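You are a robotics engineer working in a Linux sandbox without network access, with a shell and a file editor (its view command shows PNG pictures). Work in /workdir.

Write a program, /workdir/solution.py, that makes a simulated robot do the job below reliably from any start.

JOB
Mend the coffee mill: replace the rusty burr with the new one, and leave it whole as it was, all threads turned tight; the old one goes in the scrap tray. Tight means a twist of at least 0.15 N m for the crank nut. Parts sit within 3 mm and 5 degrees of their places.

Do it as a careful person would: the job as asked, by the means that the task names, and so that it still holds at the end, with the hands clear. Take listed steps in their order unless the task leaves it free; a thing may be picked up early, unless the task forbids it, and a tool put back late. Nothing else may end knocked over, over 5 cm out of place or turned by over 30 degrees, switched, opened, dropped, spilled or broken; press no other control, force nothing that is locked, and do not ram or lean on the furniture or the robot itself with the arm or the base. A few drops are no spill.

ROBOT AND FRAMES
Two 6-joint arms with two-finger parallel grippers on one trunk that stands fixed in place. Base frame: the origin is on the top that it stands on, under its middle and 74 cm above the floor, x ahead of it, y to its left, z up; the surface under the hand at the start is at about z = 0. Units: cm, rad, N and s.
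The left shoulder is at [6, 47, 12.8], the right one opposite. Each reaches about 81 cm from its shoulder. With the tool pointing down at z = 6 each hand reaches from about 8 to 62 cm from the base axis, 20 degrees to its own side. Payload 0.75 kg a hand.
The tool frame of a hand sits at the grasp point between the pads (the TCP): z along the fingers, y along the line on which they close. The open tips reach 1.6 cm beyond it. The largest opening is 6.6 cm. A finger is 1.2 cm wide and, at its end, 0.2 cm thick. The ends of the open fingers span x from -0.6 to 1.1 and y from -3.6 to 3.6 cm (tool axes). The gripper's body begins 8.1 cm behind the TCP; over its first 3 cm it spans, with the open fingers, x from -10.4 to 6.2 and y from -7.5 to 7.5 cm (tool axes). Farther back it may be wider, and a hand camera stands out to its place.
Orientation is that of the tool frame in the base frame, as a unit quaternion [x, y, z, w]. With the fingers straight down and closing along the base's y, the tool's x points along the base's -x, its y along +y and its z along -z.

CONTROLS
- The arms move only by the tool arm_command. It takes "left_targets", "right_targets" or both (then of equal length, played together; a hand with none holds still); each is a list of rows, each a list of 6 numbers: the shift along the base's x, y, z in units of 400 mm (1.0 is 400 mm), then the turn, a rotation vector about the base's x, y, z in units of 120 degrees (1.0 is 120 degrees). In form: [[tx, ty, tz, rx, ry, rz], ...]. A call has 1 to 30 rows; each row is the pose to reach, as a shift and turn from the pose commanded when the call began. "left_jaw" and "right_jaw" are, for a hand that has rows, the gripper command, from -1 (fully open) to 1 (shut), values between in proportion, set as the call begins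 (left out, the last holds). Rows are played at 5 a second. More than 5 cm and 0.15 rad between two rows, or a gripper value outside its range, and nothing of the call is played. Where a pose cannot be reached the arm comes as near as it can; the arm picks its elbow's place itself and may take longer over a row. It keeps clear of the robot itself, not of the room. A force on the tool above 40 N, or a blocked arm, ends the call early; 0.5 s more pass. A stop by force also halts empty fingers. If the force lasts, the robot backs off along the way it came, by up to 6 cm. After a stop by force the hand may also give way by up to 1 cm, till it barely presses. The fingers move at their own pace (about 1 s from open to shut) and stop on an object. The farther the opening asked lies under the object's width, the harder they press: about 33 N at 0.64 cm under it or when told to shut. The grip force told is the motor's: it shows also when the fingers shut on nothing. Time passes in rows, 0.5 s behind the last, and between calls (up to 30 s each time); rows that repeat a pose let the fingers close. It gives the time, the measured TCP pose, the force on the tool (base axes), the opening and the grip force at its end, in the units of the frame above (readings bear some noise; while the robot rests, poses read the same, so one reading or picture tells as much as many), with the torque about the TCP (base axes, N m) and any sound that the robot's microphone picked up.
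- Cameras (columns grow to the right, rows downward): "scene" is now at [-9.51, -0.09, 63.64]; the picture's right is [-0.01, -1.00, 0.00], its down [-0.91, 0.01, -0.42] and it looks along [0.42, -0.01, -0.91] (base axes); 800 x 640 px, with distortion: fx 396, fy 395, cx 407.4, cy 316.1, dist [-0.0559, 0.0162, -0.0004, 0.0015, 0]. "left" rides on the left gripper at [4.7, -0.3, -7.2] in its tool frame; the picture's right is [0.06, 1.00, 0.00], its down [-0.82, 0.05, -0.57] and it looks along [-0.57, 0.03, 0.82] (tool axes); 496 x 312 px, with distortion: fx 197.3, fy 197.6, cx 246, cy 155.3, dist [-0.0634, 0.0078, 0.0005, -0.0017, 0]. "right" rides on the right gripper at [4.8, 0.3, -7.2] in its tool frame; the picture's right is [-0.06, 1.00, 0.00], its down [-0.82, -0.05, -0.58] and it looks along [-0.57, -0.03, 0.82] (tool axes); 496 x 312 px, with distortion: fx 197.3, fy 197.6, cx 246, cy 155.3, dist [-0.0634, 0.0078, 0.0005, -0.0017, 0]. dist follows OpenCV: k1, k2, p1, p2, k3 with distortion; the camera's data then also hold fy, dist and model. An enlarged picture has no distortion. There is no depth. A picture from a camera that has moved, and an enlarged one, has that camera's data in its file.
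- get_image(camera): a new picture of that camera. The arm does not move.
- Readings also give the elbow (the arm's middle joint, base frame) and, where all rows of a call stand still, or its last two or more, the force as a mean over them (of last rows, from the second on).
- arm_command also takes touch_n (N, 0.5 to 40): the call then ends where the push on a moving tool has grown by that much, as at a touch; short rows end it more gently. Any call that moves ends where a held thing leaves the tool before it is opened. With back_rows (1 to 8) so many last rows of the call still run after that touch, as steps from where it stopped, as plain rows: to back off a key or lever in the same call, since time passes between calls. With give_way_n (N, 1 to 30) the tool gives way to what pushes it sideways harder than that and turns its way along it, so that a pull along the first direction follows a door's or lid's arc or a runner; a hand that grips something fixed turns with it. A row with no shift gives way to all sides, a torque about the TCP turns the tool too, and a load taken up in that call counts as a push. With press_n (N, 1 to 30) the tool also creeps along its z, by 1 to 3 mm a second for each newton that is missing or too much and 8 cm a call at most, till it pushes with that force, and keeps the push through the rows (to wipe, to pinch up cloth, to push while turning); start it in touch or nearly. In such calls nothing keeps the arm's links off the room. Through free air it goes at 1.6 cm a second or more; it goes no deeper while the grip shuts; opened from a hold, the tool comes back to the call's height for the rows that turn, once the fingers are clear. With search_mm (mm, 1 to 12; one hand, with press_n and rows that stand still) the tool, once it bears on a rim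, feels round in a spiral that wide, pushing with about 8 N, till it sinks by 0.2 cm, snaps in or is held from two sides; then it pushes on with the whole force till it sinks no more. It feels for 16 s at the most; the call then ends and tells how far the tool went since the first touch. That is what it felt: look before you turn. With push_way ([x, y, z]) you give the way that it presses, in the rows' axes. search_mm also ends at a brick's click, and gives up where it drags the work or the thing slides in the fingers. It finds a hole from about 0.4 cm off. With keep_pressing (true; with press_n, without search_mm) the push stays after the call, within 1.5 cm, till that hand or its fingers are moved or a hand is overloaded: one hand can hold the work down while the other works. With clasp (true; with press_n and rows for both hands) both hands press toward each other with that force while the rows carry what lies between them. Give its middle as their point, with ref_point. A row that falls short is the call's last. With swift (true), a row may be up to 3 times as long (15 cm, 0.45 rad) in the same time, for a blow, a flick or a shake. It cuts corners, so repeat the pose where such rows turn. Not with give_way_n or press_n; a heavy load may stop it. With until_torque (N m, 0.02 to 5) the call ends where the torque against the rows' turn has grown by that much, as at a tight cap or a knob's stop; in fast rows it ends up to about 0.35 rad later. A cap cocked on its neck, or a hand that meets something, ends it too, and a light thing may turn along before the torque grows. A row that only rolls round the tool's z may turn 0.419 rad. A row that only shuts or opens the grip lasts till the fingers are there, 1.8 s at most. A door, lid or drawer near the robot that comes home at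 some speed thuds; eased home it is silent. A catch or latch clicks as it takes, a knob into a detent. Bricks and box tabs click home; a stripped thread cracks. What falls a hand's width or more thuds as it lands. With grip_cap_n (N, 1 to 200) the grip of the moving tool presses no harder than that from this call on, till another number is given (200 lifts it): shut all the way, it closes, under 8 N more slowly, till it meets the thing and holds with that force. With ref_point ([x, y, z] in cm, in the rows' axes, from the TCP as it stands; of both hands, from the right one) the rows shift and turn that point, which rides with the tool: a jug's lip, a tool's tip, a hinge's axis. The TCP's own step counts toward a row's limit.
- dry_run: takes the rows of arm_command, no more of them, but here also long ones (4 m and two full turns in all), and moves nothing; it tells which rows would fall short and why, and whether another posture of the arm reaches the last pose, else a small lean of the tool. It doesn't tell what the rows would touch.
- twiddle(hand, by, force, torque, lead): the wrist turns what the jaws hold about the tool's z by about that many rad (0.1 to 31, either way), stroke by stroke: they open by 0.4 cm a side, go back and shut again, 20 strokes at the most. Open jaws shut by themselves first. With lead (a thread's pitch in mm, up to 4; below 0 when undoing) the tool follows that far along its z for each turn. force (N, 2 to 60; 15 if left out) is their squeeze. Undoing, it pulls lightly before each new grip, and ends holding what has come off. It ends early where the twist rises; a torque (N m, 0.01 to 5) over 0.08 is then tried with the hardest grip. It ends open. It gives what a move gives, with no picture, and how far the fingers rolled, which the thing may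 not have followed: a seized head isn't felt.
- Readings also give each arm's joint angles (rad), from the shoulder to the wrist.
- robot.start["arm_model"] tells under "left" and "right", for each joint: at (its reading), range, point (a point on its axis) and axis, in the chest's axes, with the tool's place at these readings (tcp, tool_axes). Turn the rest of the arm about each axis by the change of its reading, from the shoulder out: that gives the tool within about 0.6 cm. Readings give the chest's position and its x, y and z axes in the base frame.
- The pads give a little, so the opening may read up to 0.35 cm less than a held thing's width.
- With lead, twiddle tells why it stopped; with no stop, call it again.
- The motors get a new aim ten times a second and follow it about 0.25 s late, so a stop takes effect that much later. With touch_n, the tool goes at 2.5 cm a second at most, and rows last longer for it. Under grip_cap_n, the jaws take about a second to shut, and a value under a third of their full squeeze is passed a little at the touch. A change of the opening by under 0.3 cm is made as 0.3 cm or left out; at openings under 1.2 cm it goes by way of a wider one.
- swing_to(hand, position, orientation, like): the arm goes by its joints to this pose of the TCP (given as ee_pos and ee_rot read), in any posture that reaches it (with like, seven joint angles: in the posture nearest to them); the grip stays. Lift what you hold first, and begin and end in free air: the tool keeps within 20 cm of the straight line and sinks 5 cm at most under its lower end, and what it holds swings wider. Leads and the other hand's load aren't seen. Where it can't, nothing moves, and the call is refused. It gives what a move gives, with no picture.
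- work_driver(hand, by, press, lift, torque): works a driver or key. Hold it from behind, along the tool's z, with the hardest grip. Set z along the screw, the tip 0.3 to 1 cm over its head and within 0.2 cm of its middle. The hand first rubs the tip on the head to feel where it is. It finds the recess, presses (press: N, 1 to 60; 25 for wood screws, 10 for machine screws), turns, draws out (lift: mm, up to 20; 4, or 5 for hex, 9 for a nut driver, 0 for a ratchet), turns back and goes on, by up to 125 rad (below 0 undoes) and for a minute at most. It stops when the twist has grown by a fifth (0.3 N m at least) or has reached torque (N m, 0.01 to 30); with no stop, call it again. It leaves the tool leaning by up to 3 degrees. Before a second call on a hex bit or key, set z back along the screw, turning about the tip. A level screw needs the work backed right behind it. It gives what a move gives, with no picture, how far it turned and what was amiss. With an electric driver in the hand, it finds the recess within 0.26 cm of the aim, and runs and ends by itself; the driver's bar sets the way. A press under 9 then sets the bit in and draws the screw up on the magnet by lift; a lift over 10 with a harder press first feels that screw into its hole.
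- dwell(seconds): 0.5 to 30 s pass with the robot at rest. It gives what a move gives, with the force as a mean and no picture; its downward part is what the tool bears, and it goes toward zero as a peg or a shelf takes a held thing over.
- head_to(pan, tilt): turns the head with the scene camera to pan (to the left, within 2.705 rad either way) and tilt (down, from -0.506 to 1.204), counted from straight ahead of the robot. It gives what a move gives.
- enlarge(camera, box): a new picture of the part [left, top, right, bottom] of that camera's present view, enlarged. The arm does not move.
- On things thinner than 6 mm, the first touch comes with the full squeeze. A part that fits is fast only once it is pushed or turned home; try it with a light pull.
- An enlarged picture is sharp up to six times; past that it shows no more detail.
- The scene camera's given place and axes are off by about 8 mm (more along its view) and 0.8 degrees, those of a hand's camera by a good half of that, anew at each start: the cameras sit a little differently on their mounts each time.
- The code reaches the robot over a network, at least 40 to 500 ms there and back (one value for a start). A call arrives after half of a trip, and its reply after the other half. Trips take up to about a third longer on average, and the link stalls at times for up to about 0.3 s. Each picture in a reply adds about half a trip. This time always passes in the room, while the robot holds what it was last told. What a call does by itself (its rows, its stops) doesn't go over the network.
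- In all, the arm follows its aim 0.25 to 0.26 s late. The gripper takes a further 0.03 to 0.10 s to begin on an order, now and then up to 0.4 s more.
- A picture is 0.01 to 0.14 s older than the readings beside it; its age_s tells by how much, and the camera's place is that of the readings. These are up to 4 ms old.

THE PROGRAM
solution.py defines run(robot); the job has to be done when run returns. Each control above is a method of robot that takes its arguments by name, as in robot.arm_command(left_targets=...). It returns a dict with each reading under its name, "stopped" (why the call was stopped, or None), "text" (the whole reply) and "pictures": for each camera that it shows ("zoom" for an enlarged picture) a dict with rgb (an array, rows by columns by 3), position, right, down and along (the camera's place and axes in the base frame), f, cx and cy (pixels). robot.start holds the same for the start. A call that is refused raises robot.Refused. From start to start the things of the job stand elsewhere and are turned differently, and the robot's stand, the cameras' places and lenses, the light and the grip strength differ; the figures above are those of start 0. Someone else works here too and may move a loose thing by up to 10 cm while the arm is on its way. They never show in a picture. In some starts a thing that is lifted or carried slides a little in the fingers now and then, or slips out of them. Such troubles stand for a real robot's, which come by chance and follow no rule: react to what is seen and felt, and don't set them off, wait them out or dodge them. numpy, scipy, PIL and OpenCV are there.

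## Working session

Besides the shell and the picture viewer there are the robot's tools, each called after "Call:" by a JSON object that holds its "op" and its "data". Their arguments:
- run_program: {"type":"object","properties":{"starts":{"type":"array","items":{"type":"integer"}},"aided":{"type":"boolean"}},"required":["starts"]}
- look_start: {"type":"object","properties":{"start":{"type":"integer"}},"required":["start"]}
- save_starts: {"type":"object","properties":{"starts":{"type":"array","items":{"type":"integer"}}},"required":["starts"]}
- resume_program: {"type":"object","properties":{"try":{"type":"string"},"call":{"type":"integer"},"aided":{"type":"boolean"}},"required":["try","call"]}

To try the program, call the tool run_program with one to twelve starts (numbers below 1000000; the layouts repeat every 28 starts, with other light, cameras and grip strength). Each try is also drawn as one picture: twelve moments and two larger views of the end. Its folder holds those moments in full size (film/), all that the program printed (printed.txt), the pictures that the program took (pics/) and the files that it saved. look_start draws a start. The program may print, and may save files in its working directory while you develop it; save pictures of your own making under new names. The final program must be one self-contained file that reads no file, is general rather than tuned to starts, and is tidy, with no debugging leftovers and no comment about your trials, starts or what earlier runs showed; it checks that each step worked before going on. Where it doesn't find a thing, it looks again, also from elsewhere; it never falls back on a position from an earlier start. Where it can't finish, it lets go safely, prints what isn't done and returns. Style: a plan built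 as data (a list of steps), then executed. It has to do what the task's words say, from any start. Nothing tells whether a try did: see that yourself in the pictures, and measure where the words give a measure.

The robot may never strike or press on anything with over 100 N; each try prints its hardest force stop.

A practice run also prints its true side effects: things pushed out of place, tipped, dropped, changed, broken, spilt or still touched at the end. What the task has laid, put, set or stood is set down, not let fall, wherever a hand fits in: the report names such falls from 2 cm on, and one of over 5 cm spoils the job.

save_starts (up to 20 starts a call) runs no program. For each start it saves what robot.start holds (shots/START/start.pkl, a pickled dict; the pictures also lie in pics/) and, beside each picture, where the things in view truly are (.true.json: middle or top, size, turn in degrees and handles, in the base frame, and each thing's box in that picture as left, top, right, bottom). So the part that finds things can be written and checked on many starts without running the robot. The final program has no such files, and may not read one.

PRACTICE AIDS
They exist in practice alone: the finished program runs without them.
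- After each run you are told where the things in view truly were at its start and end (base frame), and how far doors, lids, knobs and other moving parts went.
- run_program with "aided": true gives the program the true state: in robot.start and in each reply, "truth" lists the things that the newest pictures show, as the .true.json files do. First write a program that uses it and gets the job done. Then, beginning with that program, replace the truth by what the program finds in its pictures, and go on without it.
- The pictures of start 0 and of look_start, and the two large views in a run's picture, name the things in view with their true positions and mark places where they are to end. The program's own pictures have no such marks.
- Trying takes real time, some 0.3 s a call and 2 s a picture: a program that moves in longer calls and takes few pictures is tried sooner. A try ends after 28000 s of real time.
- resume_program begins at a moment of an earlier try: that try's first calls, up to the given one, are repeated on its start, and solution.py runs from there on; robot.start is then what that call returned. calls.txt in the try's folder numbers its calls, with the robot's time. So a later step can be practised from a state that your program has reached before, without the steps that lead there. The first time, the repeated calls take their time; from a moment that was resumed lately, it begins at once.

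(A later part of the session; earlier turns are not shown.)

```bash
cd /workdir && ls && wc -l core.py models.py arm.py job.py sol.py dev.py && cat build.sh && cat core.py
```

```text
arm.py
build.sh
cal1.pkl
core.py
dbg.py
dev.py
dev0.py
dev1.py
dev2.py
ed.py
job.py
kin.py
layouts.txt
lg.sh
lib.py
models.py
mont.py
old
pics
pm.py
rect.py
runs
shots
sol.py
solution.py
start0
t1.py
t10.py
t11.py
t12.py
t13.py
t14.py
t15.py
t16.py
t17.py
t18.py
t19.py
t2.py
t20.py
t21.py
t22.py
t23.py
t24.py
t25.py
t26.py
t3.py
t4.py
t5.py
t6.py
t7.py
t8.py
t9.py
v
x1.py
x2.py
x3.py
  325 core.py
  282 models.py
  227 arm.py
  443 job.py
   67 sol.py
   73 dev.py
 1417 total
#!/bin/bash
# build.sh [last] [resume pkl] [extra file]
cd /workdir
R=None; [ -n "$2" ] && R="'/workdir/$2'"
( cat core.py models.py arm.py job.py dev.py; echo "LAST=${1:-None};RESUME=$R"; [ -n "$3" ] && cat $3 ) > solution.py
python -c "import solution"
import copy

import cv2
import numpy as np
from scipy.ndimage import distance_transform_edt, gaussian_filter1d
from scipy.spatial.transform import Rotation

# ---------------------------------------------------------------- geometry


def rigid(shift=(0, 0, 0), turn=(0, 0, 0)):
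    """A 4x4 pose from a shift and a rotation vector."""
    pose = np.eye(4)
    pose[:3, :3] = cv2.Rodrigues(np.array(turn, float))[0]
    pose[:3, 3] = shift
    return pose


def inv(pose):
    return np.linalg.inv(pose)


def carry(pose, points):
    return np.asarray(points, float) @ pose[:3, :3].T + pose[:3, 3]


def turn_of(pose):
    return Rotation.from_matrix(pose[:3, :3]).as_rotvec()


def unit(v):
    return v / (np.linalg.norm(v, axis=-1, keepdims=True) + 1e-12)


def wrap(angle, period=2 * np.pi):
    return (angle + period / 2) % period - period / 2


def placed(point, yaw=0.0):
    return rigid(point, (0, 0, yaw))


def yaw_of(pose):
    return np.arctan2(pose[1, 0], pose[0, 0])


def tilt_of(pose):
    return np.arccos(min(abs(pose[2, 2]), 1))


def raised(pose, height):
    return rigid((0, 0, height)) @ pose


def nudged(pose, x, pivot):
    """The pose, shifted by x[:3] and turned by x[3:] about a height on its axis, in its own frame."""
    return pose @ rigid(np.add((0, 0, pivot), x[:3]), x[3:]) @ rigid((0, 0, -pivot))


def gap(a, b):
    """The shift and the turn that take pose b to pose a."""
    return np.r_[a[:3, 3] - b[:3, 3], turn_of(a @ inv(b))]


def moved(pose, step):
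    out = rigid(turn=step[3:]) @ pose
    out[:3, 3] = pose[:3, 3] + step[:3]
    return out


def ramp(x, low, high):
    """0 at low, 1 at high, straight between."""
    return np.clip((x - low) / (high - low), 0, 1)


# ---------------------------------------------------------------- pictures


class Shot:
    """A picture without distortion, and the camera pose that came with it."""

    def __init__(self, pic, top=None):
        rgb = np.ascontiguousarray(pic["rgb"])
        self.f, self.centre = pic["f"], np.array([pic["cx"], pic["cy"]])
        if "dist" in pic:
            lens = np.array([[self.f, 0, pic["cx"]], [0, pic["fy"], pic["cy"]], [0, 0, 1]])
            ideal = lens.copy()
            ideal[1, 1] = self.f
            rgb = cv2.undistort(rgb, lens, np.array(pic["dist"], float), None, ideal)
        self.rgb = rgb.astype(np.float32)
        self.size = np.array(rgb.shape[1::-1])
        self.pose = np.eye(4)
        axes = np.column_stack([pic["right"], pic["down"], pic["along"]])
        self.pose[:3, :3] = Rotation.from_matrix(axes).as_matrix()
        self.pose[:3, 3] = pic["position"]
        self.top = self._top_colour(np.float32([150, 165, 142]) if top is None else top)
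        self.rgb /= self.top
        self.clear = np.ones(rgb.shape[:2], np.uint8)

    def _top_colour(self, usual):
        """The colour of the lit work top: the commonest pale green, used as white."""
        px = cv2.blur(self.rgb, (3, 3))[::4, ::4].reshape(-1, 3) + 1
        green = np.log(px[:, 1] ** 2 / (px[:, 0] * px[:, 2]))
        warm = np.log(px[:, 0] / px[:, 2])
        px = px[(green > 0.1) & (green < 0.45) & (np.abs(warm) < 0.35) & (px[:, 1] > 60)]
        if len(px) < 300:
            return usual
        return np.median(px[px[:, 1] >= np.median(px[:, 1])], axis=0)

    def coarser(self, f):
        """The same picture with this focal length, if that makes it smaller."""
        other, scale = copy.copy(self), min(f / self.f, 1)
        other.rgb, other.clear = (cv2.resize(a, None, fx=scale, fy=scale, interpolation=cv2.INTER_AREA) for a in (self.rgb, self.clear))
        other.f, other.centre, other.size = self.f * scale, (self.centre + 0.5) * scale - 0.5, np.array(other.clear.shape[::-1])
        return other

    def project(self, points):
        """Pixels of points given in the camera's frame."""
        return points[..., :2] / np.maximum(points[..., 2:], 0.1) * self.f + self.centre

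    def box_round(self, points, margin):
        """The part of the picture that shows these points and so many cm round them."""
        uv, room = self.project(points), margin * self.f / np.maximum(points[:, 2:], 3)
        low, high = np.clip([(uv - room).min(axis=0), (uv + room).max(axis=0)], 0, self.size)
        half = self.size / 2 * max(*((high - low) / self.size), 0.2)
        middle = np.clip((low + high) / 2, half, self.size - half)
        return np.r_[middle - half, middle + half].round().tolist()

    def cover(self, points):
        """Marks what lies behind the hull of these points as hidden."""
        hull = cv2.convexHull(np.int32(np.round(self.project(points))))
        cv2.fillConvexPoly(self.clear, hull, 0)
        cv2.polylines(self.clear, [hull], True, 0, 7)

    def within(self, uv):
        inside = np.all((uv >= 2) & (uv <= self.size - 3), axis=-1)
        at = np.clip(np.round(uv), 0, self.size - 1).astype(int)
        return inside & (self.clear[at[..., 1], at[..., 0]] > 0)

    def colours(self, uv):
        uv = np.asarray(uv, np.float32)
        flat = uv.reshape(len(uv), -1, 2)
        found = cv2.remap(self.rgb, flat, None, cv2.INTER_LINEAR, borderMode=cv2.BORDER_REPLICATE)
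        return found.reshape(uv.shape[:-1] + (3,))


def light(c):
    return c.mean(axis=-1)


def warmth(c):
    """Above 0 for brass, wood and rust, below 0 for the mill's teal."""
    return np.log((c[..., 0] + 0.04) / (c[..., 2] + 0.04))


def greenness(c):
    """About 0 for the work top, below 0 for grey things."""
    return np.log((c[..., 1] + 0.04) ** 2 / ((c[..., 0] + 0.04) * (c[..., 2] + 0.04)))


def is_top(c):
    return ramp(light(c), 0.3, 0.45) * ramp(np.abs(warmth(c)), 0.25, 0.15)


def is_teal(c):
    return ramp(warmth(c), -0.1, -0.25) * ramp(light(c), 0.85, 0.7)


def is_brass(c):
    return ramp(warmth(c), 0.35, 0.7)


def is_rust(c):
    return ramp(np.log((c[..., 0] + 0.04) / (c[..., 1] + 0.04)), 0.12, 0.25)


def is_steel(c):
    return ramp(greenness(c), -0.05, -0.15) * ramp(np.abs(warmth(c)), 0.35, 0.2) * ramp(light(c), 0.25, 0.4)


def is_red(c):
    return ramp(np.log((c[..., 0] + 0.04) / (c[..., 1] + 0.04)), 0.6, 0.9)


def is_dark(c):
    return ramp(light(c), 0.55, 0.4)


# Each kind of edge weighs a step from the colour inside it to the colour outside.
EDGE_KINDS = {
    "any": lambda a, b: 1.0,
    "dark": lambda a, b: is_dark(a) * ramp(light(b) - light(a), 0.03, 0.12),
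    "teal": lambda a, b: is_top(b) * ramp(light(b) - light(a), 0.03, 0.12) * ramp(warmth(a) - warmth(b), 0.0, -0.15),
    "brass": lambda a, b: ramp(warmth(a), 0.05, 0.3) * ramp(warmth(b), 0.25, 0.1),
    "warm": lambda a, b: ramp(warmth(a) - warmth(b), 0.05, 0.2),
    "down": lambda a, b: ramp(light(a) - light(b), 0.0, 0.04),
}


class Curve:
    """Samples of an edge in the camera's frame; its inside lies to the right of its run."""

    def __init__(self, kind, points, runs, seen=True, weight=1.0, swell=0.0):
        self.kind, self.points, self.runs, self.weight, self.swell = kind, points, runs, weight, swell
        self.seen, self.round = np.broadcast_to(seen, len(points)), False

    def weighed(self, weight):
        self.weight *= weight
        return self

    def thinned(self, step):
        return Curve(self.kind, self.points[::step], self.runs[::step], self.seen[::step], self.weight, self.swell)

    def pixels(self, shot):
        uv = shot.project(self.points)
        run = unit(shot.project(self.points + 0.01 * self.runs) - uv)
        normal = np.column_stack([run[:, 1], -run[:, 0]])
        return uv + normal * (self.swell * shot.f / self.points[:, 2:]), normal


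def line(kind, pose, a, b, count, **options):
    a, b = carry(pose, [a, b])
    share = (np.arange(count)[:, None] + 0.5) / count
    return Curve(kind, a + share * (b - a), np.tile(unit(b - a), (count, 1)), **options)


def edge_scores(shot, curve, reach):
    """For each sample, how much like the curve's edge each step along its normal looks."""
    uv, normal = curve.pixels(shot)
    steps = np.arange(-reach - 3, reach + 3.01, 0.5)
    along = uv[:, None] + steps[:, None] * normal[:, None]
    side = np.column_stack([-normal[:, 1], normal[:, 0]])[:, None]
    strip = sum(shot.colours(along + k * side) for k in (-1, 0, 1)) / 3
    slope = np.linalg.norm(gaussian_filter1d(strip, 1.4, axis=1, order=1), axis=-1) * 2
    strip = gaussian_filter1d(strip, 1.0, axis=1)
    fits = EDGE_KINDS[curve.kind](strip[:, :-10], strip[:, 10:]) * shot.within(along[:, 5:-5])
    return uv, normal, steps[5:-5], slope[:, 5:-5], fits * curve.seen[:, None]


def find_edges(shot, curve, reach):
    """The best edge near each sample: its pixel, its normal and a weight from 0 to 1."""
    uv, normal, steps, slope, fits = edge_scores(shot, curve, reach)
    peak = np.zeros(slope.shape, bool)
    peak[:, 1:-1] = (slope[:, 1:-1] > slope[:, :-2]) & (slope[:, 1:-1] >= slope[:, 2:])
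    worth = peak * fits * ramp(slope, 0.012, 0.05)
    best = np.argmax(worth * np.sqrt(slope) * np.exp(-0.7 * (steps / reach) ** 2), axis=1)
    best, row = np.clip(best, 1, len(steps) - 2), np.arange(len(uv))
    a, b, c = slope[row, best - 1], slope[row, best], slope[row, best + 1]
    offset = steps[best] + 0.25 * np.clip((a - c) / (a - 2 * b + c - 1e-9), -1, 1)
    return uv + offset[:, None] * normal, normal, worth[row, best]


class Fit:
    """Fits model(x) -> [(shot, curve), ...] to the edges in the pictures, x about 0 +- spread."""

    def __init__(self, model, spread, start=None, reaches=(8, 5, 3, 2, 2), noise=0.7):
        spread = np.array(spread, float)
        x = np.zeros(len(spread)) if start is None else np.array(start, float)
        for reach in reaches:
            pairs = model(x)
            found = [find_edges(shot, curve, reach) for shot, curve in pairs]
            target, normal, worth = (np.concatenate(part) for part in zip(*found))
            trust = np.concatenate([np.full(len(c.points), c.weight) for _, c in pairs])

            def misses(y):
                uv = np.concatenate([c.pixels(s)[0] for s, c in model(y)])
                return np.sum((uv - target) * normal, axis=1)

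            miss = misses(x)
            slopes = np.column_stack([(misses(x + 1e-4 * e) - miss) / 1e-4 for e in np.eye(len(x))])
            step = np.zeros(len(x))
            for scale in np.geomspace(reach, max(0.5, reach / 5), 8):
                w = worth * trust / (1 + ((miss + slopes @ step) / scale) ** 2) ** 2 / noise ** 2
                info = slopes.T @ (w[:, None] * slopes) + np.diag(spread ** -2)
                step = np.linalg.solve(info, -slopes.T @ (w * miss) - x / spread ** 2)
            x = x + step
        self.x, self.info, self.error = x, info, np.sqrt(np.diag(np.linalg.inv(info)))
        self.pairs, self.miss, self.worth, self.target = model(x), misses(x), worth, target
        seen = np.concatenate([c.seen & s.within(c.pixels(s)[0]) for s, c in self.pairs])
        self.hits = seen * worth * np.exp(-0.5 * (self.miss / 0.8) ** 2)
        self.support = float(np.sum(self.hits * trust))
        self.share = self.support / max(np.sum(seen * trust), 1e-9)


def grid(*spans):
    """Every combination of steps along the axes; each span is (reach, step)."""
    axes = [np.arange(-round(reach / step), round(reach / step) + 1) * step for reach, step in spans]
    return np.stack(np.meshgrid(*axes, indexing="ij"), axis=-1).reshape(-1, len(spans))


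def shift_scores(shot, curves, shifts, width=1.5):
    """For each shift in the camera's frame, the share of the curves that it lays on edges."""
    total, count = np.zeros(len(shifts)), 1e-9
    for curve in curves:
        if curve.seen.any():
            uv, normal = curve.pixels(shot)
            swell = (uv - shot.project(curve.points))[curve.seen, None]
            uv = shot.project(curve.points[curve.seen, None] + shifts) + swell
            across = width * normal[curve.seen, None]
            a, b, c, d = (shot.colours(uv + k) for k in (-across, across, across[..., ::-1] * (1, -1), across[..., ::-1] * (-1, 1)))
            step = np.linalg.norm(a - b, axis=-1) - np.linalg.norm(c - d, axis=-1)
            total += curve.weight * np.sum(EDGE_KINDS[curve.kind](a, b) * np.sqrt(ramp(step, 0.02, 0.25)) * shot.within(uv), axis=0)
            count += curve.weight * len(uv)
    return total / count


def circle(kind, pose, radius, z, count, side=0, centred=True, **options):
    """A circle about the pose's z; side 1 keeps the half that faces the camera, -1 the other."""
    a = np.arange(count) * 2 * np.pi / count
    out = np.column_stack([np.cos(a), np.sin(a), np.zeros(count)]) @ pose[:3, :3].T
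    points = carry(pose, [0, 0, z]) + out * np.reshape(radius, (-1, 1))
    facing = -np.sum(out * unit(points), axis=1)
    curve = Curve(kind, points, np.cross(out, pose[:3, 2]), side * facing >= 0, **options)
    curve.round = centred
    return curve


def flanks(kind, pose, low, high, count, **options):
    """The two straight outlines of a cone about the pose's z; low and high are (z, radius)."""
    eye = inv(pose)[:3, 3]
    level = low[1] + (high[1] - low[1]) * (eye[2] - low[0]) / (high[0] - low[0])
    middle, half = np.arctan2(eye[1], eye[0]), np.arccos(np.clip(level / (np.hypot(*eye[:2]) + 1e-9), -1, 1))
    a, b, c, d = ((r * np.cos(t), r * np.sin(t), z) for t in (middle - half, middle + half) for z, r in (low, high))
    options["seen"] = 0.5 < half < 2.6
    return [line(kind, pose, a, b, count, **options), line(kind, pose, d, c, count, **options)]
```

```bash
cd /workdir && cat models.py
```

```text
# ---------------------------------------------------------------- shapes (cm)

PLATE_Z = 7.27
TIP_Z = 17.14
KNOB_REACH = 4.6
MILL_HULL = [(x, y, z) for x in (-6.7, 6.7) for y in (-6.7, 6.7) for z in (0, PLATE_Z)] + [(1, 0, 18), (-1, 0, 18)]
CRANK_LEAN = rigid((0, 0, 0.056), (-0.047, 0, 0))
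DOWN = rigid(turn=(0, np.pi, 0))


def finger_outline(tool, opening):
    edges = (((0.918, 0.272, 1.367), (1.4, 1.281, -1.0), 25),
             ((-1.736, 0.452, -3.0), (-0.093, -0.003, 1.533), 30),
             ((0.053, -0.002, 1.535), (0.736, 0.005, 1.543), 8))
    curves = []
    for a, b, count in edges:
        a, b = np.add(a, (0, opening / 2, 0)), np.add(b, (0, opening / 2, 0))
        curves += [line("dark", tool, a, b, count), line("dark", tool, b * (1, -1, 1), a * (1, -1, 1), count)]
    return curves


def cover_fingers(shot, tool, opening):
    finger = np.array([(0.88, 0, 1.55), (0.92, 0.27, 1.37), (1.8, 2.2, -3),
                       (-0.09, 0, 1.53), (-1.74, 0.45, -3), (-1.74, 2.5, -3)])
    for side in (1, -1):
        shot.cover(carry(tool, (finger + (0, opening / 2, 0)) * (1, side, 1)))


def body_outline(mill, hopper):
    """The mill's two plates against the work top."""
    eye, bevel, curves = inv(mill)[:3, 3], 0.25, []
    for half, low, high, other_z, other_half in ((5.99, 6.43, PLATE_Z, 0.3, 6.75), (6.61, 0, 1.0, 7.0, 6.15)):
        for quarter in range(4):
            side = mill @ placed((0, 0, 0), quarter * np.pi / 2)
            z = low + bevel if inv(side)[0, 3] > half else high - bevel
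            edge = line("teal", side, (half - bevel, half - 0.3, z), (half - bevel, 0.3 - half, z), 40, swell=bevel)
            sight = carry(inv(mill), edge.points) - eye
            sight = sight[:, :2] / sight[:, 2:]
            edge.seen = np.abs(eye[:2] + sight * (other_z - eye[2])).max(axis=1) > other_half
            if hopper:
                edge.seen &= np.linalg.norm(eye[:2] + sight * (12.6 - eye[2]), axis=1) > 4.55
            curves.append(edge)
    return curves


def tip_outline(mill):
    """The threaded end of the spindle."""
    return [circle("any", mill, 0.298, TIP_Z, 24), circle("any", mill, 0.395, 16.98, 24, -1),
            *flanks("any", mill, (15.9, 0.395), (16.98, 0.395), 8)]


def teeth(kind, pose, inner, outer, z, facing=None, **options):
    """An edge of a disc with twelve teeth: all round, or where its "flanks" or its "half" face the camera."""
    a = np.arange(1, 26) * np.pi / 12
    corners = np.column_stack([np.cos(a), np.sin(a)]) * np.where(np.arange(25) % 2, inner, outer)[:, None]
    runs = np.repeat(corners[:-1] - corners[1:], 2, axis=0)
    points = np.repeat(corners[1:], 2, axis=0) + runs * np.tile([0.3, 0.7], 24)[:, None]
    outward = points if facing == "half" else runs[:, ::-1] * (-1, 1)
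    seen = np.sum((inv(pose)[:2, 3] - points * (facing != "half")) * outward, axis=1) > 0 if facing else True
    return Curve(kind, carry(pose, np.insert(points, 2, z, axis=1)), unit(runs) @ pose[:3, :2].T, seen, **options)


def bore(pose, z):
    return [circle("any", pose, 0.572, z, 32), circle("any", pose, 0.452, z - 0.12, 24, weight=0.5)]


def rim(pose):
    return [circle("brass", pose, 4.295, 5.52, 80, -1, swell=0.08), circle("any", pose, 4.295, 4.6, 80, 1, swell=0.08)]


def nut_outline(pose):
    return [circle("any", pose, 1.204, 1.7, 48, 1), circle("any", pose, 1.246, 1.68, 48, -1),
            circle("any", pose, 0.444, 1.7, 32), circle("any", pose, 1.23, 0.03, 48, 1, weight=0.5)]


def crank_outline(pose):
    """The crank, leaning towards its knob as it does when it rests."""
    pose = pose @ CRANK_LEAN
    knob = pose @ rigid((0, KNOB_REACH, 0))
    return [circle("any", pose, 1.178, 1.39, 48), circle("any", pose, 1.19, 0.0, 48, 1, weight=0.5), *bore(pose, 1.4),
            line("any", pose, (0.63, 3.4, 0.6), (0.63, 1.4, 0.6), 12),
            line("any", pose, (-0.63, 1.4, 0.6), (-0.63, 3.4, 0.6), 12),
            circle("warm", knob, 1.1, 2.32, 32, -1, False), circle("any", knob, 0.7, 3.06, 24, 0, False, weight=0.5)]


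def ring_outline(pose):
    return [teeth("any", pose, 1.642, 1.904, 0.98), teeth("dark", pose, 1.642, 1.904, 0.015, "flanks"), *bore(pose, 1.0)]


def sleeve_outline(pose):
    return [circle("any", pose, 0.9, 1.78, 48), circle("any", pose, 0.89, 0.0, 48, 1), *bore(pose, 1.8),
            *flanks("any", pose, (0.1, 0.9), (1.7, 0.9), 6)]


def hopper_outline(pose):
    curves = [circle("any", pose, 0.867, 4.39, 32), circle("any", pose, 2.04, 2.54, 48), *bore(pose, 4.4), *rim(pose)]
    for third in (1, 3, 5):
        spoke = pose @ placed((0, 0, 3.77), third * np.pi / 3)
        curves += [line("any", spoke, (1.1, 0.18, 0), (2.8, 0.18, 0), 10), line("any", spoke, (2.8, -0.18, 0), (1.1, -0.18, 0), 10)]
    return curves


def worn_burr_outline(pose):
    return [circle("any", pose, 0.886, 2.97, 48), circle("warm", pose, 1.855, 0.0, 64, 1), *bore(pose, 3.0)]


def sharp_burr_outline(pose):
    return [circle("any", pose, 0.886, 2.97, 48), teeth("any", pose, 1.629, 1.985, 0.02, "half", weight=1.5), *bore(pose, 3.0)]


class Part:
    """A piece of the mill. Its frame lies at the foot of its bore; place is that frame as last known."""

    def __init__(self, name, outline, colour, seat, height, width, radius, grip, period=None):
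        self.name, self.outline, self.colour, self.period = name, outline, colour, period
        self.seat, self.height, self.width, self.radius, self.grip = seat, height, width, radius, grip
        self.place = None

    def face(self):
        """Points on its upper face."""
        a = np.arange(10) * np.pi / 5
        radius = (0.57 + self.width / 2 * 0.92) / 2
        return np.column_stack([radius * np.cos(a), radius * np.sin(a), np.full(10, self.height)])

    def hull(self):
        a = np.arange(16) * np.pi / 8
        top = 5.6 if self.radius > 4 else self.height
        discs = [(0, self.radius, 0), (0, self.radius, top)] + [(KNOB_REACH, 1.1, z) for z in (0, 3.1) if self.name == "crank"]
        return np.array([(r * np.cos(t), y + r * np.sin(t), z) for t in a for y, r, z in discs])


def make_parts():
    """By name: outline, colour; the height of its foot on the mill, its hub's height and width, its
    radius, the TCP's height over its foot in a grip, and the turn after which it looks the same."""
    return {row[0]: Part(*row) for row in (
        ("nut", nut_outline, is_brass, 15.87, 1.7, 2.5, 1.3, 1.9),
        ("crank", crank_outline, is_steel, 14.47, 1.4, 2.4, 1.2, 1.85, 2 * np.pi),
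        ("ring", ring_outline, is_dark, 13.47, 1.0, 3.8, 1.9, 1.72, np.pi / 6),
        ("sleeve", sleeve_outline, is_steel, 11.67, 1.8, 1.8, 0.9, 2.05),
        ("hopper", hopper_outline, is_brass, PLATE_Z, 4.4, 1.8, 4.4, 5.2, 2 * np.pi / 3),
        ("rusty burr", worn_burr_outline, is_rust, PLATE_Z, 3.0, 1.8, 1.9, 3.75),
        ("new burr", sharp_burr_outline, is_steel, PLATE_Z, 3.0, 1.8, 1.9, 3.75, np.pi / 6))}


# ---------------------------------------------------------------- finding things

CELL = 0.4
MAP = np.stack(np.meshgrid(np.arange(-6, 50, CELL), np.arange(-56, 56, CELL), indexing="ij"), axis=-1)


def refine(shot, outline, guess, pivot, doubt, start=None, reaches=(5, 3, 2, 2)):
    """Fits a pose in the camera's frame. doubt is the covariance of the guess's nudge."""
    root = np.linalg.cholesky(doubt)
    start = None if start is None else np.linalg.solve(root, start)
    fit = Fit(lambda u: [(shot, c) for c in outline(nudged(guess, root @ u, pivot))], np.ones(6), start, reaches)
    fit.nudge, fit.doubt = root @ fit.x, root @ np.linalg.inv(fit.info) @ root.T
    fit.pose = nudged(guess, fit.nudge, pivot)
    return fit


def peaks(points, scores, apart, count):
    """The indices of the best points that lie apart from each other."""
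    scores, found = scores.copy(), []
    while len(found) < count and scores.max() > 0:
        found.append(int(np.argmax(scores)))
        scores[np.linalg.norm(points - points[found[-1]], axis=1) < apart] = 0
    return found


def colour_scores(shot, part, pose, shifts):
    uv = shot.project(carry(pose, part.face())[:, None] + shifts)
    seen = shot.within(uv)
    return np.sum(part.colour(shot.colours(uv)) * seen, axis=0) / np.maximum(seen.sum(axis=0), 5)


def find_part(shot, part, guess, reach, spread, turn=0.0):
    """The best fit of the part within reach (x, y, z) and turn of a guess in the camera's frame, or None."""
    pixel = np.linalg.norm(carry(guess, (0, 0, part.height))) / shot.f
    shifts = grid((reach[0], 1.5 * pixel), (reach[1], 1.5 * pixel), (reach[2], 0.12))
    likeness = np.concatenate([colour_scores(shot, part, guess, some @ guess[:3, :3].T)
                               for some in np.array_split(shifts, len(shifts) // 20000 + 1)])
    best = np.argsort(-likeness)[:30000]
    shifts = shifts[best[likeness[best] > 0.3]]
    if not len(shifts):
        return None
    round_edges = [c for c in part.outline(guess) if not part.period or c.round]
    scores = shift_scores(shot, round_edges, shifts @ guess[:3, :3].T)
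    yaws = grid((min(turn, part.period / 2), 0.05))[:, 0] if part.period else [0.0]
    near, fits = grid((2 * pixel, pixel), (2 * pixel, pixel), (0, 1)), []
    for index in peaks(shifts, scores, 0.3, 3):
        tries = []
        for yaw in yaws:
            pose = guess @ placed(shifts[index], yaw)
            score = shift_scores(shot, part.outline(pose), near @ guess[:3, :3].T)
            tries.append((score.max(), rigid(guess[:3, :3] @ near[np.argmax(score)]) @ pose))
        pose = max(tries, key=lambda t: t[0])[1]
        start = np.r_[0, 0, shifts[index, 2], 0, 0, 0]
        fit = refine(shot, part.outline, pose @ rigid(-start[:3]), part.height, np.diag(np.square(spread)), start, (3, 2, 2))
        fit.likeness = colour_scores(shot, part, fit.pose, np.zeros((1, 3)))[0]
        fits.append(fit)
    return max(fits, key=lambda f: f.support)


def fit_mount(shot, opening, given):
    """The true pose of a hand's camera in its tool frame, from the outline of the fingers."""
    def mount(x):
        return rigid(x[:3]) @ given @ rigid(turn=x[3:])

    shifts = grid((1.2, 0.06), (1.2, 0.06), (0, 1))
    shift = shifts[np.argmax(shift_scores(shot, finger_outline(inv(given), opening), shifts, 3))]
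    fit = Fit(lambda x: [(shot, c) for c in finger_outline(inv(mount(x)), opening)],
              [0.4] * 3 + [0.006] * 3, np.r_[-given[:3, :3] @ shift, 0, 0, 0], (14, 10, 8, 5, 3, 2, 2))
    return mount(fit.x), fit


def find_mill(shot, outline, guess, doubt):
    """Fits the mill, searching as far round the guess as its doubt asks: first its plates, then its lean."""
    def best(starts, reaches):
        fits = [refine(shot, outline, guess, 12, doubt, start, reaches) for start in starts]
        return max(fits, key=lambda fit: fit.support * fit.share)

    plates = np.array([[1, 0, 0, 0, -7, 0], [0, 1, 0, 7, 0, 0], [0, 0, 0, 0, 0, 1]])
    spread = plates @ doubt @ plates.T
    sigma = np.sqrt(np.diag(spread))
    if sigma[:2].max() < 0.25:
        return best([None], (6, 4, 3, 2, 2))
    step = 4 * np.linalg.norm(carry(guess, (0, 0, PLATE_Z))) / shot.f
    shifts = grid((min(3.5 * sigma[0], 12), step), (min(3.5 * sigma[1], 12), step), (0, 1))
    tries, scores = [], []
    for yaw in grid((min(3 * sigma[2], 0.75), 0.06))[:, 0]:
        curves = [c.thinned(4) for c in outline(guess @ placed((0, 0, 0), yaw)) if len(c.points) >= 40]
        scores.append(shift_scores(shot, curves, shifts @ guess[:3, :3].T, 5) + 1e-6)
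        tries.append(shifts + (0, 0, yaw))
    tries = np.concatenate(tries)
    fit = best(tries[peaks(tries * (1, 1, 6), np.concatenate(scores), 0.7, 5)] @ inv(spread) @ plates @ doubt,
               (14, 10, 8, 6, 4, 3, 2, 2))
    if fit.share > 0.8 or doubt[3, 3] < 0.01 ** 2:
        return fit
    return best([fit.nudge + (7 * b, -7 * a, 0, a, b, 0) for a, b in grid((0.08, 0.04), (0.08, 0.04))], (10, 8, 6, 4, 3, 2, 2))


def top_view(shot, z):
    """The colours of the picture on the cells of the map, taken to lie at height z."""
    uv = shot.project(carry(inv(shot.pose), np.dstack([MAP, np.full(MAP.shape[:2], z)])))
    return shot.colours(uv) * shot.within(uv)[..., None]


def largest_patch(mask):
    """The middle and the area of the largest patch of map cells."""
    count, labels = cv2.connectedComponents(np.uint8(mask))
    if count < 2:
        return None, 0.0
    cells = MAP[labels == np.argmax(np.bincount(labels.ravel())[1:]) + 1]
    return np.array(cv2.minAreaRect(np.float32(cells))[0]), len(cells) * CELL ** 2


def mill_in_scene(shot):
    """The mill's place from its teal plate and brass hopper, or None."""
    colours = top_view(shot, PLATE_Z)
    teal = cv2.GaussianBlur(is_teal(colours), (0, 0), 4 / CELL)
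    brass = cv2.GaussianBlur(is_brass(top_view(shot, 12.9)), (0, 0), 3 / CELL)
    guess = inv(shot.pose) @ rigid((*MAP.reshape(-1, 2)[np.argmax(teal * brass)], 0))
    fit = find_mill(shot, lambda mill: body_outline(mill, True) + rim(mill @ rigid((0, 0, PLATE_Z))), guess,
                    np.diag(np.square([2, 2, 0.5, 0.015, 0.015, 0.25])))
    mill = shot.pose @ fit.pose
    return placed(carry(mill, (0, 0, 8)) * (1, 1, 0), yaw_of(mill)) if fit.share > 0.4 else None


def tray_in_scene(shot):
    """The middle of the red scrap tray, or None."""
    red = cv2.morphologyEx(np.uint8(is_red(top_view(shot, 2.0)) > 0.5), cv2.MORPH_CLOSE, np.ones((5, 5)))
    middle, area = largest_patch(red)
    return middle if area > 90 else None


def bare_cells(shot):
    """Where the picture shows bare work top, and where it shows the robot or nothing."""
    colours = cv2.blur(top_view(shot, 0), (2, 2))
    bare = (light(colours) > 0.4) & (np.abs(warmth(colours)) < 0.22) & (greenness(colours) > -0.11)
    return bare, light(colours) < 0.38
```

```bash
cd /workdir && cat arm.py
```

```text
# ---------------------------------------------------------------- the arms

JOINTS = [0, 1, 3, 4, 5, 6]
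ARM_LENGTH = 59.0
HAND_LENGTH = 20.0


class Mishap(Exception):
    """Something did not go as expected."""


def between(a, b, pace, turn_pace, least=1):
    """Evenly spaced poses after a, up to b."""
    step = gap(b, a)
    count = max(least, int(np.ceil(max(np.linalg.norm(step[:3]) / pace, np.linalg.norm(step[3:]) / turn_pace))))
    return [moved(a, step * (i + 1) / count) for i in range(count)]


def upright(point, yaw=0.0):
    """A tool pose with the fingers down; the camera looks from behind towards yaw."""
    return placed(point, yaw) @ DOWN


class Arm:
    """Moves one arm through true poses, allowing for its joints' offsets, sag and friction."""

    def __init__(self, robot, name):
        self.robot, self.name, self.side = robot, name, 1 if name == "left" else -1
        self.model = robot.start["arm_model"][name]
        self.chest = rigid(robot.start["chest position"])
        self.shoulder = carry(self.chest, self.model["point"][1])
        self.offsets, self.trim, self.way = np.zeros(6), np.zeros(6), np.zeros(6)
        self.note(robot.start)
        self.sync()

    def note(self, reply):
        self.last, key = reply, self.name + "_"
        self.read = rigid(reply[key + "ee_pos"], Rotation.from_quat(reply[key + "ee_rot"]).as_rotvec())
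        self.angles = np.array(reply[key + "joint angles"])[JOINTS]
        self.opening = reply[key + "opening"]
        return reply

    def chain(self, angles):
        """The tool's pose at these angles, and how it shifts and turns for one rad of each joint."""
        pose, axes, points = self.chest, [], []
        for i, angle in zip(JOINTS, angles):
            axis, point = unit(np.array(self.model["axis"][i])), np.array(self.model["point"][i])
            axes.append(pose[:3, :3] @ axis)
            points.append(carry(pose, point))
            pose = pose @ rigid(point, axis * (angle - self.model["at"][i])) @ rigid(-point)
        pose = pose @ rigid(self.model["tcp"], Rotation.from_matrix(np.transpose(self.model["tool_axes"])).as_rotvec())
        return pose, np.vstack([np.cross(axes, pose[:3, 3] - points).T, np.transpose(axes)])

    def bias(self, angles, offsets):
        """What takes a pose as it is read to the true one."""
        return self.chain(angles + offsets)[0] @ inv(self.chain(angles)[0])

    @property
    def pose(self):
        return self.bias(self.angles, self.offsets) @ self.read

    def in_range(self, yaw):
        """The same yaw, counted within the wrist's range."""
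        middle = -self.side * 1.2
        return middle + wrap(yaw - middle)

    def yaw(self, pose):
        return self.in_range(yaw_of(pose @ DOWN))

    def ceiling(self, point):
        """How high the TCP gets over this point with the fingers down."""
        room = ARM_LENGTH ** 2 - np.sum((point[:2] - self.shoulder[:2]) ** 2)
        return self.shoulder[2] - HAND_LENGTH + np.sqrt(max(room, 0))

    def lead(self, slopes, way):
        """How far each joint's aim must lie from it, to move that way against weight and friction."""
        reach = np.linalg.norm(slopes[:2, 0])
        middle = np.array([0, -0.52 * reach, -5, 0, 0, 0])
        friction = np.array([2.5, 2 + 0.42 * reach, 6, 2.5, 5, 3.5])
        return (middle + friction * way) / 1000 + self.trim

    def resting_aim(self):
        """The command that keeps the arm where it is."""
        slopes = self.chain(self.angles)[1]
        return moved(self.read, slopes @ self.lead(slopes, 0))

    def sync(self):
        """Makes the commanded pose a known one."""
        self.aim = self.resting_aim()
        self.note(self.robot.swing_to(hand=self.name, position=self.aim[:3, 3].tolist(),
                                      orientation=Rotation.from_matrix(self.aim[:3, :3]).as_quat().tolist(),
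                                      like=self.last[self.name + "_joint angles"]))

    def command(self, steps, opening=None, **options):
        """Plays shifts and turns from the commanded pose; tells whether all were played."""
        if opening is not None:
            options[self.name + "_jaw"] = float(np.clip(1 - opening / 3.3, -1, 1))
        options[self.name + "_targets"] = (np.array(steps) / np.repeat([40, np.radians(120)], 3)).tolist()
        stopped = self.note(self.robot.arm_command(**options))["stopped"]
        self.aim = self.resting_aim() if stopped else moved(self.aim, steps[-1])
        if stopped and not ("until_torque" in options and "torque" in stopped):
            raise Mishap(stopped)
        return not stopped

    def follow(self, path, rest=True, **options):
        """Moves through true poses, one a row. With rest, each joint ends in the middle of its friction."""
        angles, mark, aims = self.angles, self.angles, [self.aim]
        residue = gap(self.read, self.chain(angles)[0])
        for pose in path:
            for _ in range(2):
                read = inv(self.bias(angles, self.offsets)) @ pose
                end, slopes = self.chain(angles)
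                angles = angles + np.clip(np.linalg.solve(slopes, gap(read, end) - residue), -0.3, 0.3)
            turned = np.abs(angles - mark) > 0.003
            self.way = np.where(turned, np.sign(angles - mark), self.way)
            mark = np.where(turned, angles, mark)
            aims += between(aims[-1], moved(read, slopes @ self.lead(slopes, self.way)), 4.9, 0.145)
        aims = aims[1:] + aims[-1:]
        if rest:
            self.way = np.zeros(6)
            aims.append(moved(read, slopes @ self.lead(slopes, 0)))
        while aims:
            turns = np.abs([self.yaw(aim) - self.yaw(self.aim) for aim in aims[:30]])
            count = int(np.argmax(turns > 2.8)) or len(turns)
            self.command([gap(aim, self.aim) for aim in aims[:count]], **options)
            aims = aims[count:]

    def line(self, a, b, pace):
        """Poses after a, up to b, turning the way that the wrist allows."""
        turn = self.yaw(b) - self.yaw(a)
        unturned = moved(b, np.r_[0, 0, 0, 0, 0, -turn])
        poses = between(a, unturned, pace, 0.12, max(1, int(np.ceil(abs(turn) / 0.125))))
        return [moved(pose, np.r_[0, 0, 0, 0, 0, turn * (i + 1) / len(poses)]) for i, pose in enumerate(poses)]

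    def go(self, *poses, pace=3.0, **options):
        path = [self.pose]
        for pose in poses:
            path += self.line(path[-1], pose, pace)
        self.follow(path[1:], **options)

    def settle(self, goal, within, tries=6):
        """Comes at the goal again and again, every joint moving, till it is within so much of it."""
        for count in range(tries):
            miss, slopes = gap(goal, self.pose), self.chain(self.angles)[1]
            if np.linalg.norm(miss[:2]) < within and abs(miss[2]) < 2.5 * within:
                return
            if count:
                self.trim += np.linalg.solve(slopes, np.clip(miss, -0.6, 0.6)) * (0.25 + 0.5 * ramp(np.linalg.norm(miss[:3]), 0.2, 0.5))
            back = moved(goal, -slopes @ [0.010, 0, 0.02, 0.012, -0.025, 0.012])
            self.follow([*between(self.pose, back, 3, 0.12), back, *between(back, goal, 9, 9, 3)])

    def lower(self, goal, pace):
        """Goes down to the goal, and on by what it falls short."""
        self.go(goal, pace=pace)
        short = self.pose[2, 3] - goal[2, 3]
        if short > 0.12:
            self.go(raised(goal, -min(short, 0.35)))

    def roll(self, angle, rise=0.0, pace=0.3, **options):
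        """Turns the last joint alone, anticlockwise as seen from above."""
        count = int(np.ceil(abs(angle) / pace))
        whole = np.r_[0, 0, rise, -self.aim[:3, 2] * angle]
        return self.command([whole * min(i + 1, count) / count for i in range(count + 1)], **options)

    def jaws(self, opening, **options):
        self.command(np.zeros((2, 6)), opening=opening, **options)


class Hand(Arm):
    """An arm with its camera. Each sight of the mill improves joint offsets, camera mount and the mill's place."""

    def __init__(self, robot, name, mill):
        pic = robot.start["pictures"][name]
        shot = Shot(pic)
        self.given = inv(rigid(robot.start[name + "_ee_pos"], Rotation.from_quat(robot.start[name + "_ee_rot"]).as_rotvec())) @ shot.pose
        super().__init__(robot, name)
        self.mount = fit_mount(shot, self.opening, self.given)[0]
        self.lens = shot
        self.mill, self.stand = mill, np.r_[mill[:2, 3], yaw_of(mill)]
        self.doubt = np.diag(np.square([0.015, 0.015, 0.02, 0.035, 0.035, 0.035, 1.1, 1.1, 0.012] + [0.04] * 3 + [0.006] * 3))
        self.part = self.hold = None

    def look(self, points, margin):
        """A picture from the hand of these points and a margin round them, with the camera's true pose."""
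        points = carry(inv(self.pose @ self.mount), points)
        box = self.lens.box_round(points, margin)
        shot = Shot(self.robot.enlarge(camera=self.name, box=box)["pictures"]["zoom"], self.lens.top)
        self.read = shot.pose @ inv(self.given)
        shot.pose = self.pose @ self.mount
        cover_fingers(shot, inv(self.mount), self.opening)
        return shot

    def sight(self, shot, outline, shifted=False):
        """Fits the mill in a picture just taken; tells whether it was there."""
        def seen(state):
            camera = self.bias(self.angles, state[:6]) @ self.read @ rigid(state[9:12], state[12:]) @ self.mount
            return inv(camera) @ placed((*state[6:8], 0), state[8]) @ rigid((0, 0, 12))

        state = np.r_[self.offsets, self.stand, np.zeros(6)]
        doubt = self.doubt + np.diag(np.square([0.0004] * 6 + ([4, 4, 0.25] if shifted else [0.03, 0.03, 0.002]) + [0] * 6))
        middle = seen(state)
        slopes = np.column_stack([gap(inv(middle) @ seen(state + 1e-4 * e), np.eye(4)) / 1e-4 for e in np.eye(15)])
        prior = slopes @ doubt @ slopes.T + np.diag(np.square([0.03] * 3 + [0.002] * 3))
        fit = find_mill(shot, outline, middle @ rigid((0, 0, -12)), prior)
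        if fit.share < 0.62 or fit.support < (60 if shifted else 15):
            return False
        gain = doubt @ slopes.T @ inv(prior)
        self.offsets, self.stand, shift, turn = np.split(state + gain @ fit.nudge, [6, 9, 12])
        self.mount = rigid(shift, turn) @ self.mount
        self.doubt = doubt - gain @ (prior - fit.doubt) @ gain.T
        shot.pose = self.pose @ self.mount
        mill = shot.pose @ fit.pose
        self.mill = placed(carry(mill, (0, 0, 15)) - (0, 0, 15), yaw_of(mill))
        return True

    def travel(self, goal, **options):
        """Goes up, across and down to the goal, high over the mill where the way leads near it."""
        start, hang = self.pose, self.hold[2, 3] if self.part else 1.6
        across = self.line(start, goal, 3.0)
        near = min(np.linalg.norm(pose[:2, 3] - self.mill[:2, 3]) for pose in [start, *across]) < 13.5
        level = hang + (TIP_Z + 1.8 if near else 7.0)
        path = [start.copy(), *across]
        for pose in path:
            pose[2, 3] = min(max(pose[2, 3], level), self.ceiling(pose[:3, 3]))
        self.follow([*between(start, path[0], 3, 0.12), *path[1:], *between(path[-1], goal, 3, 0.12)], **options)
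```

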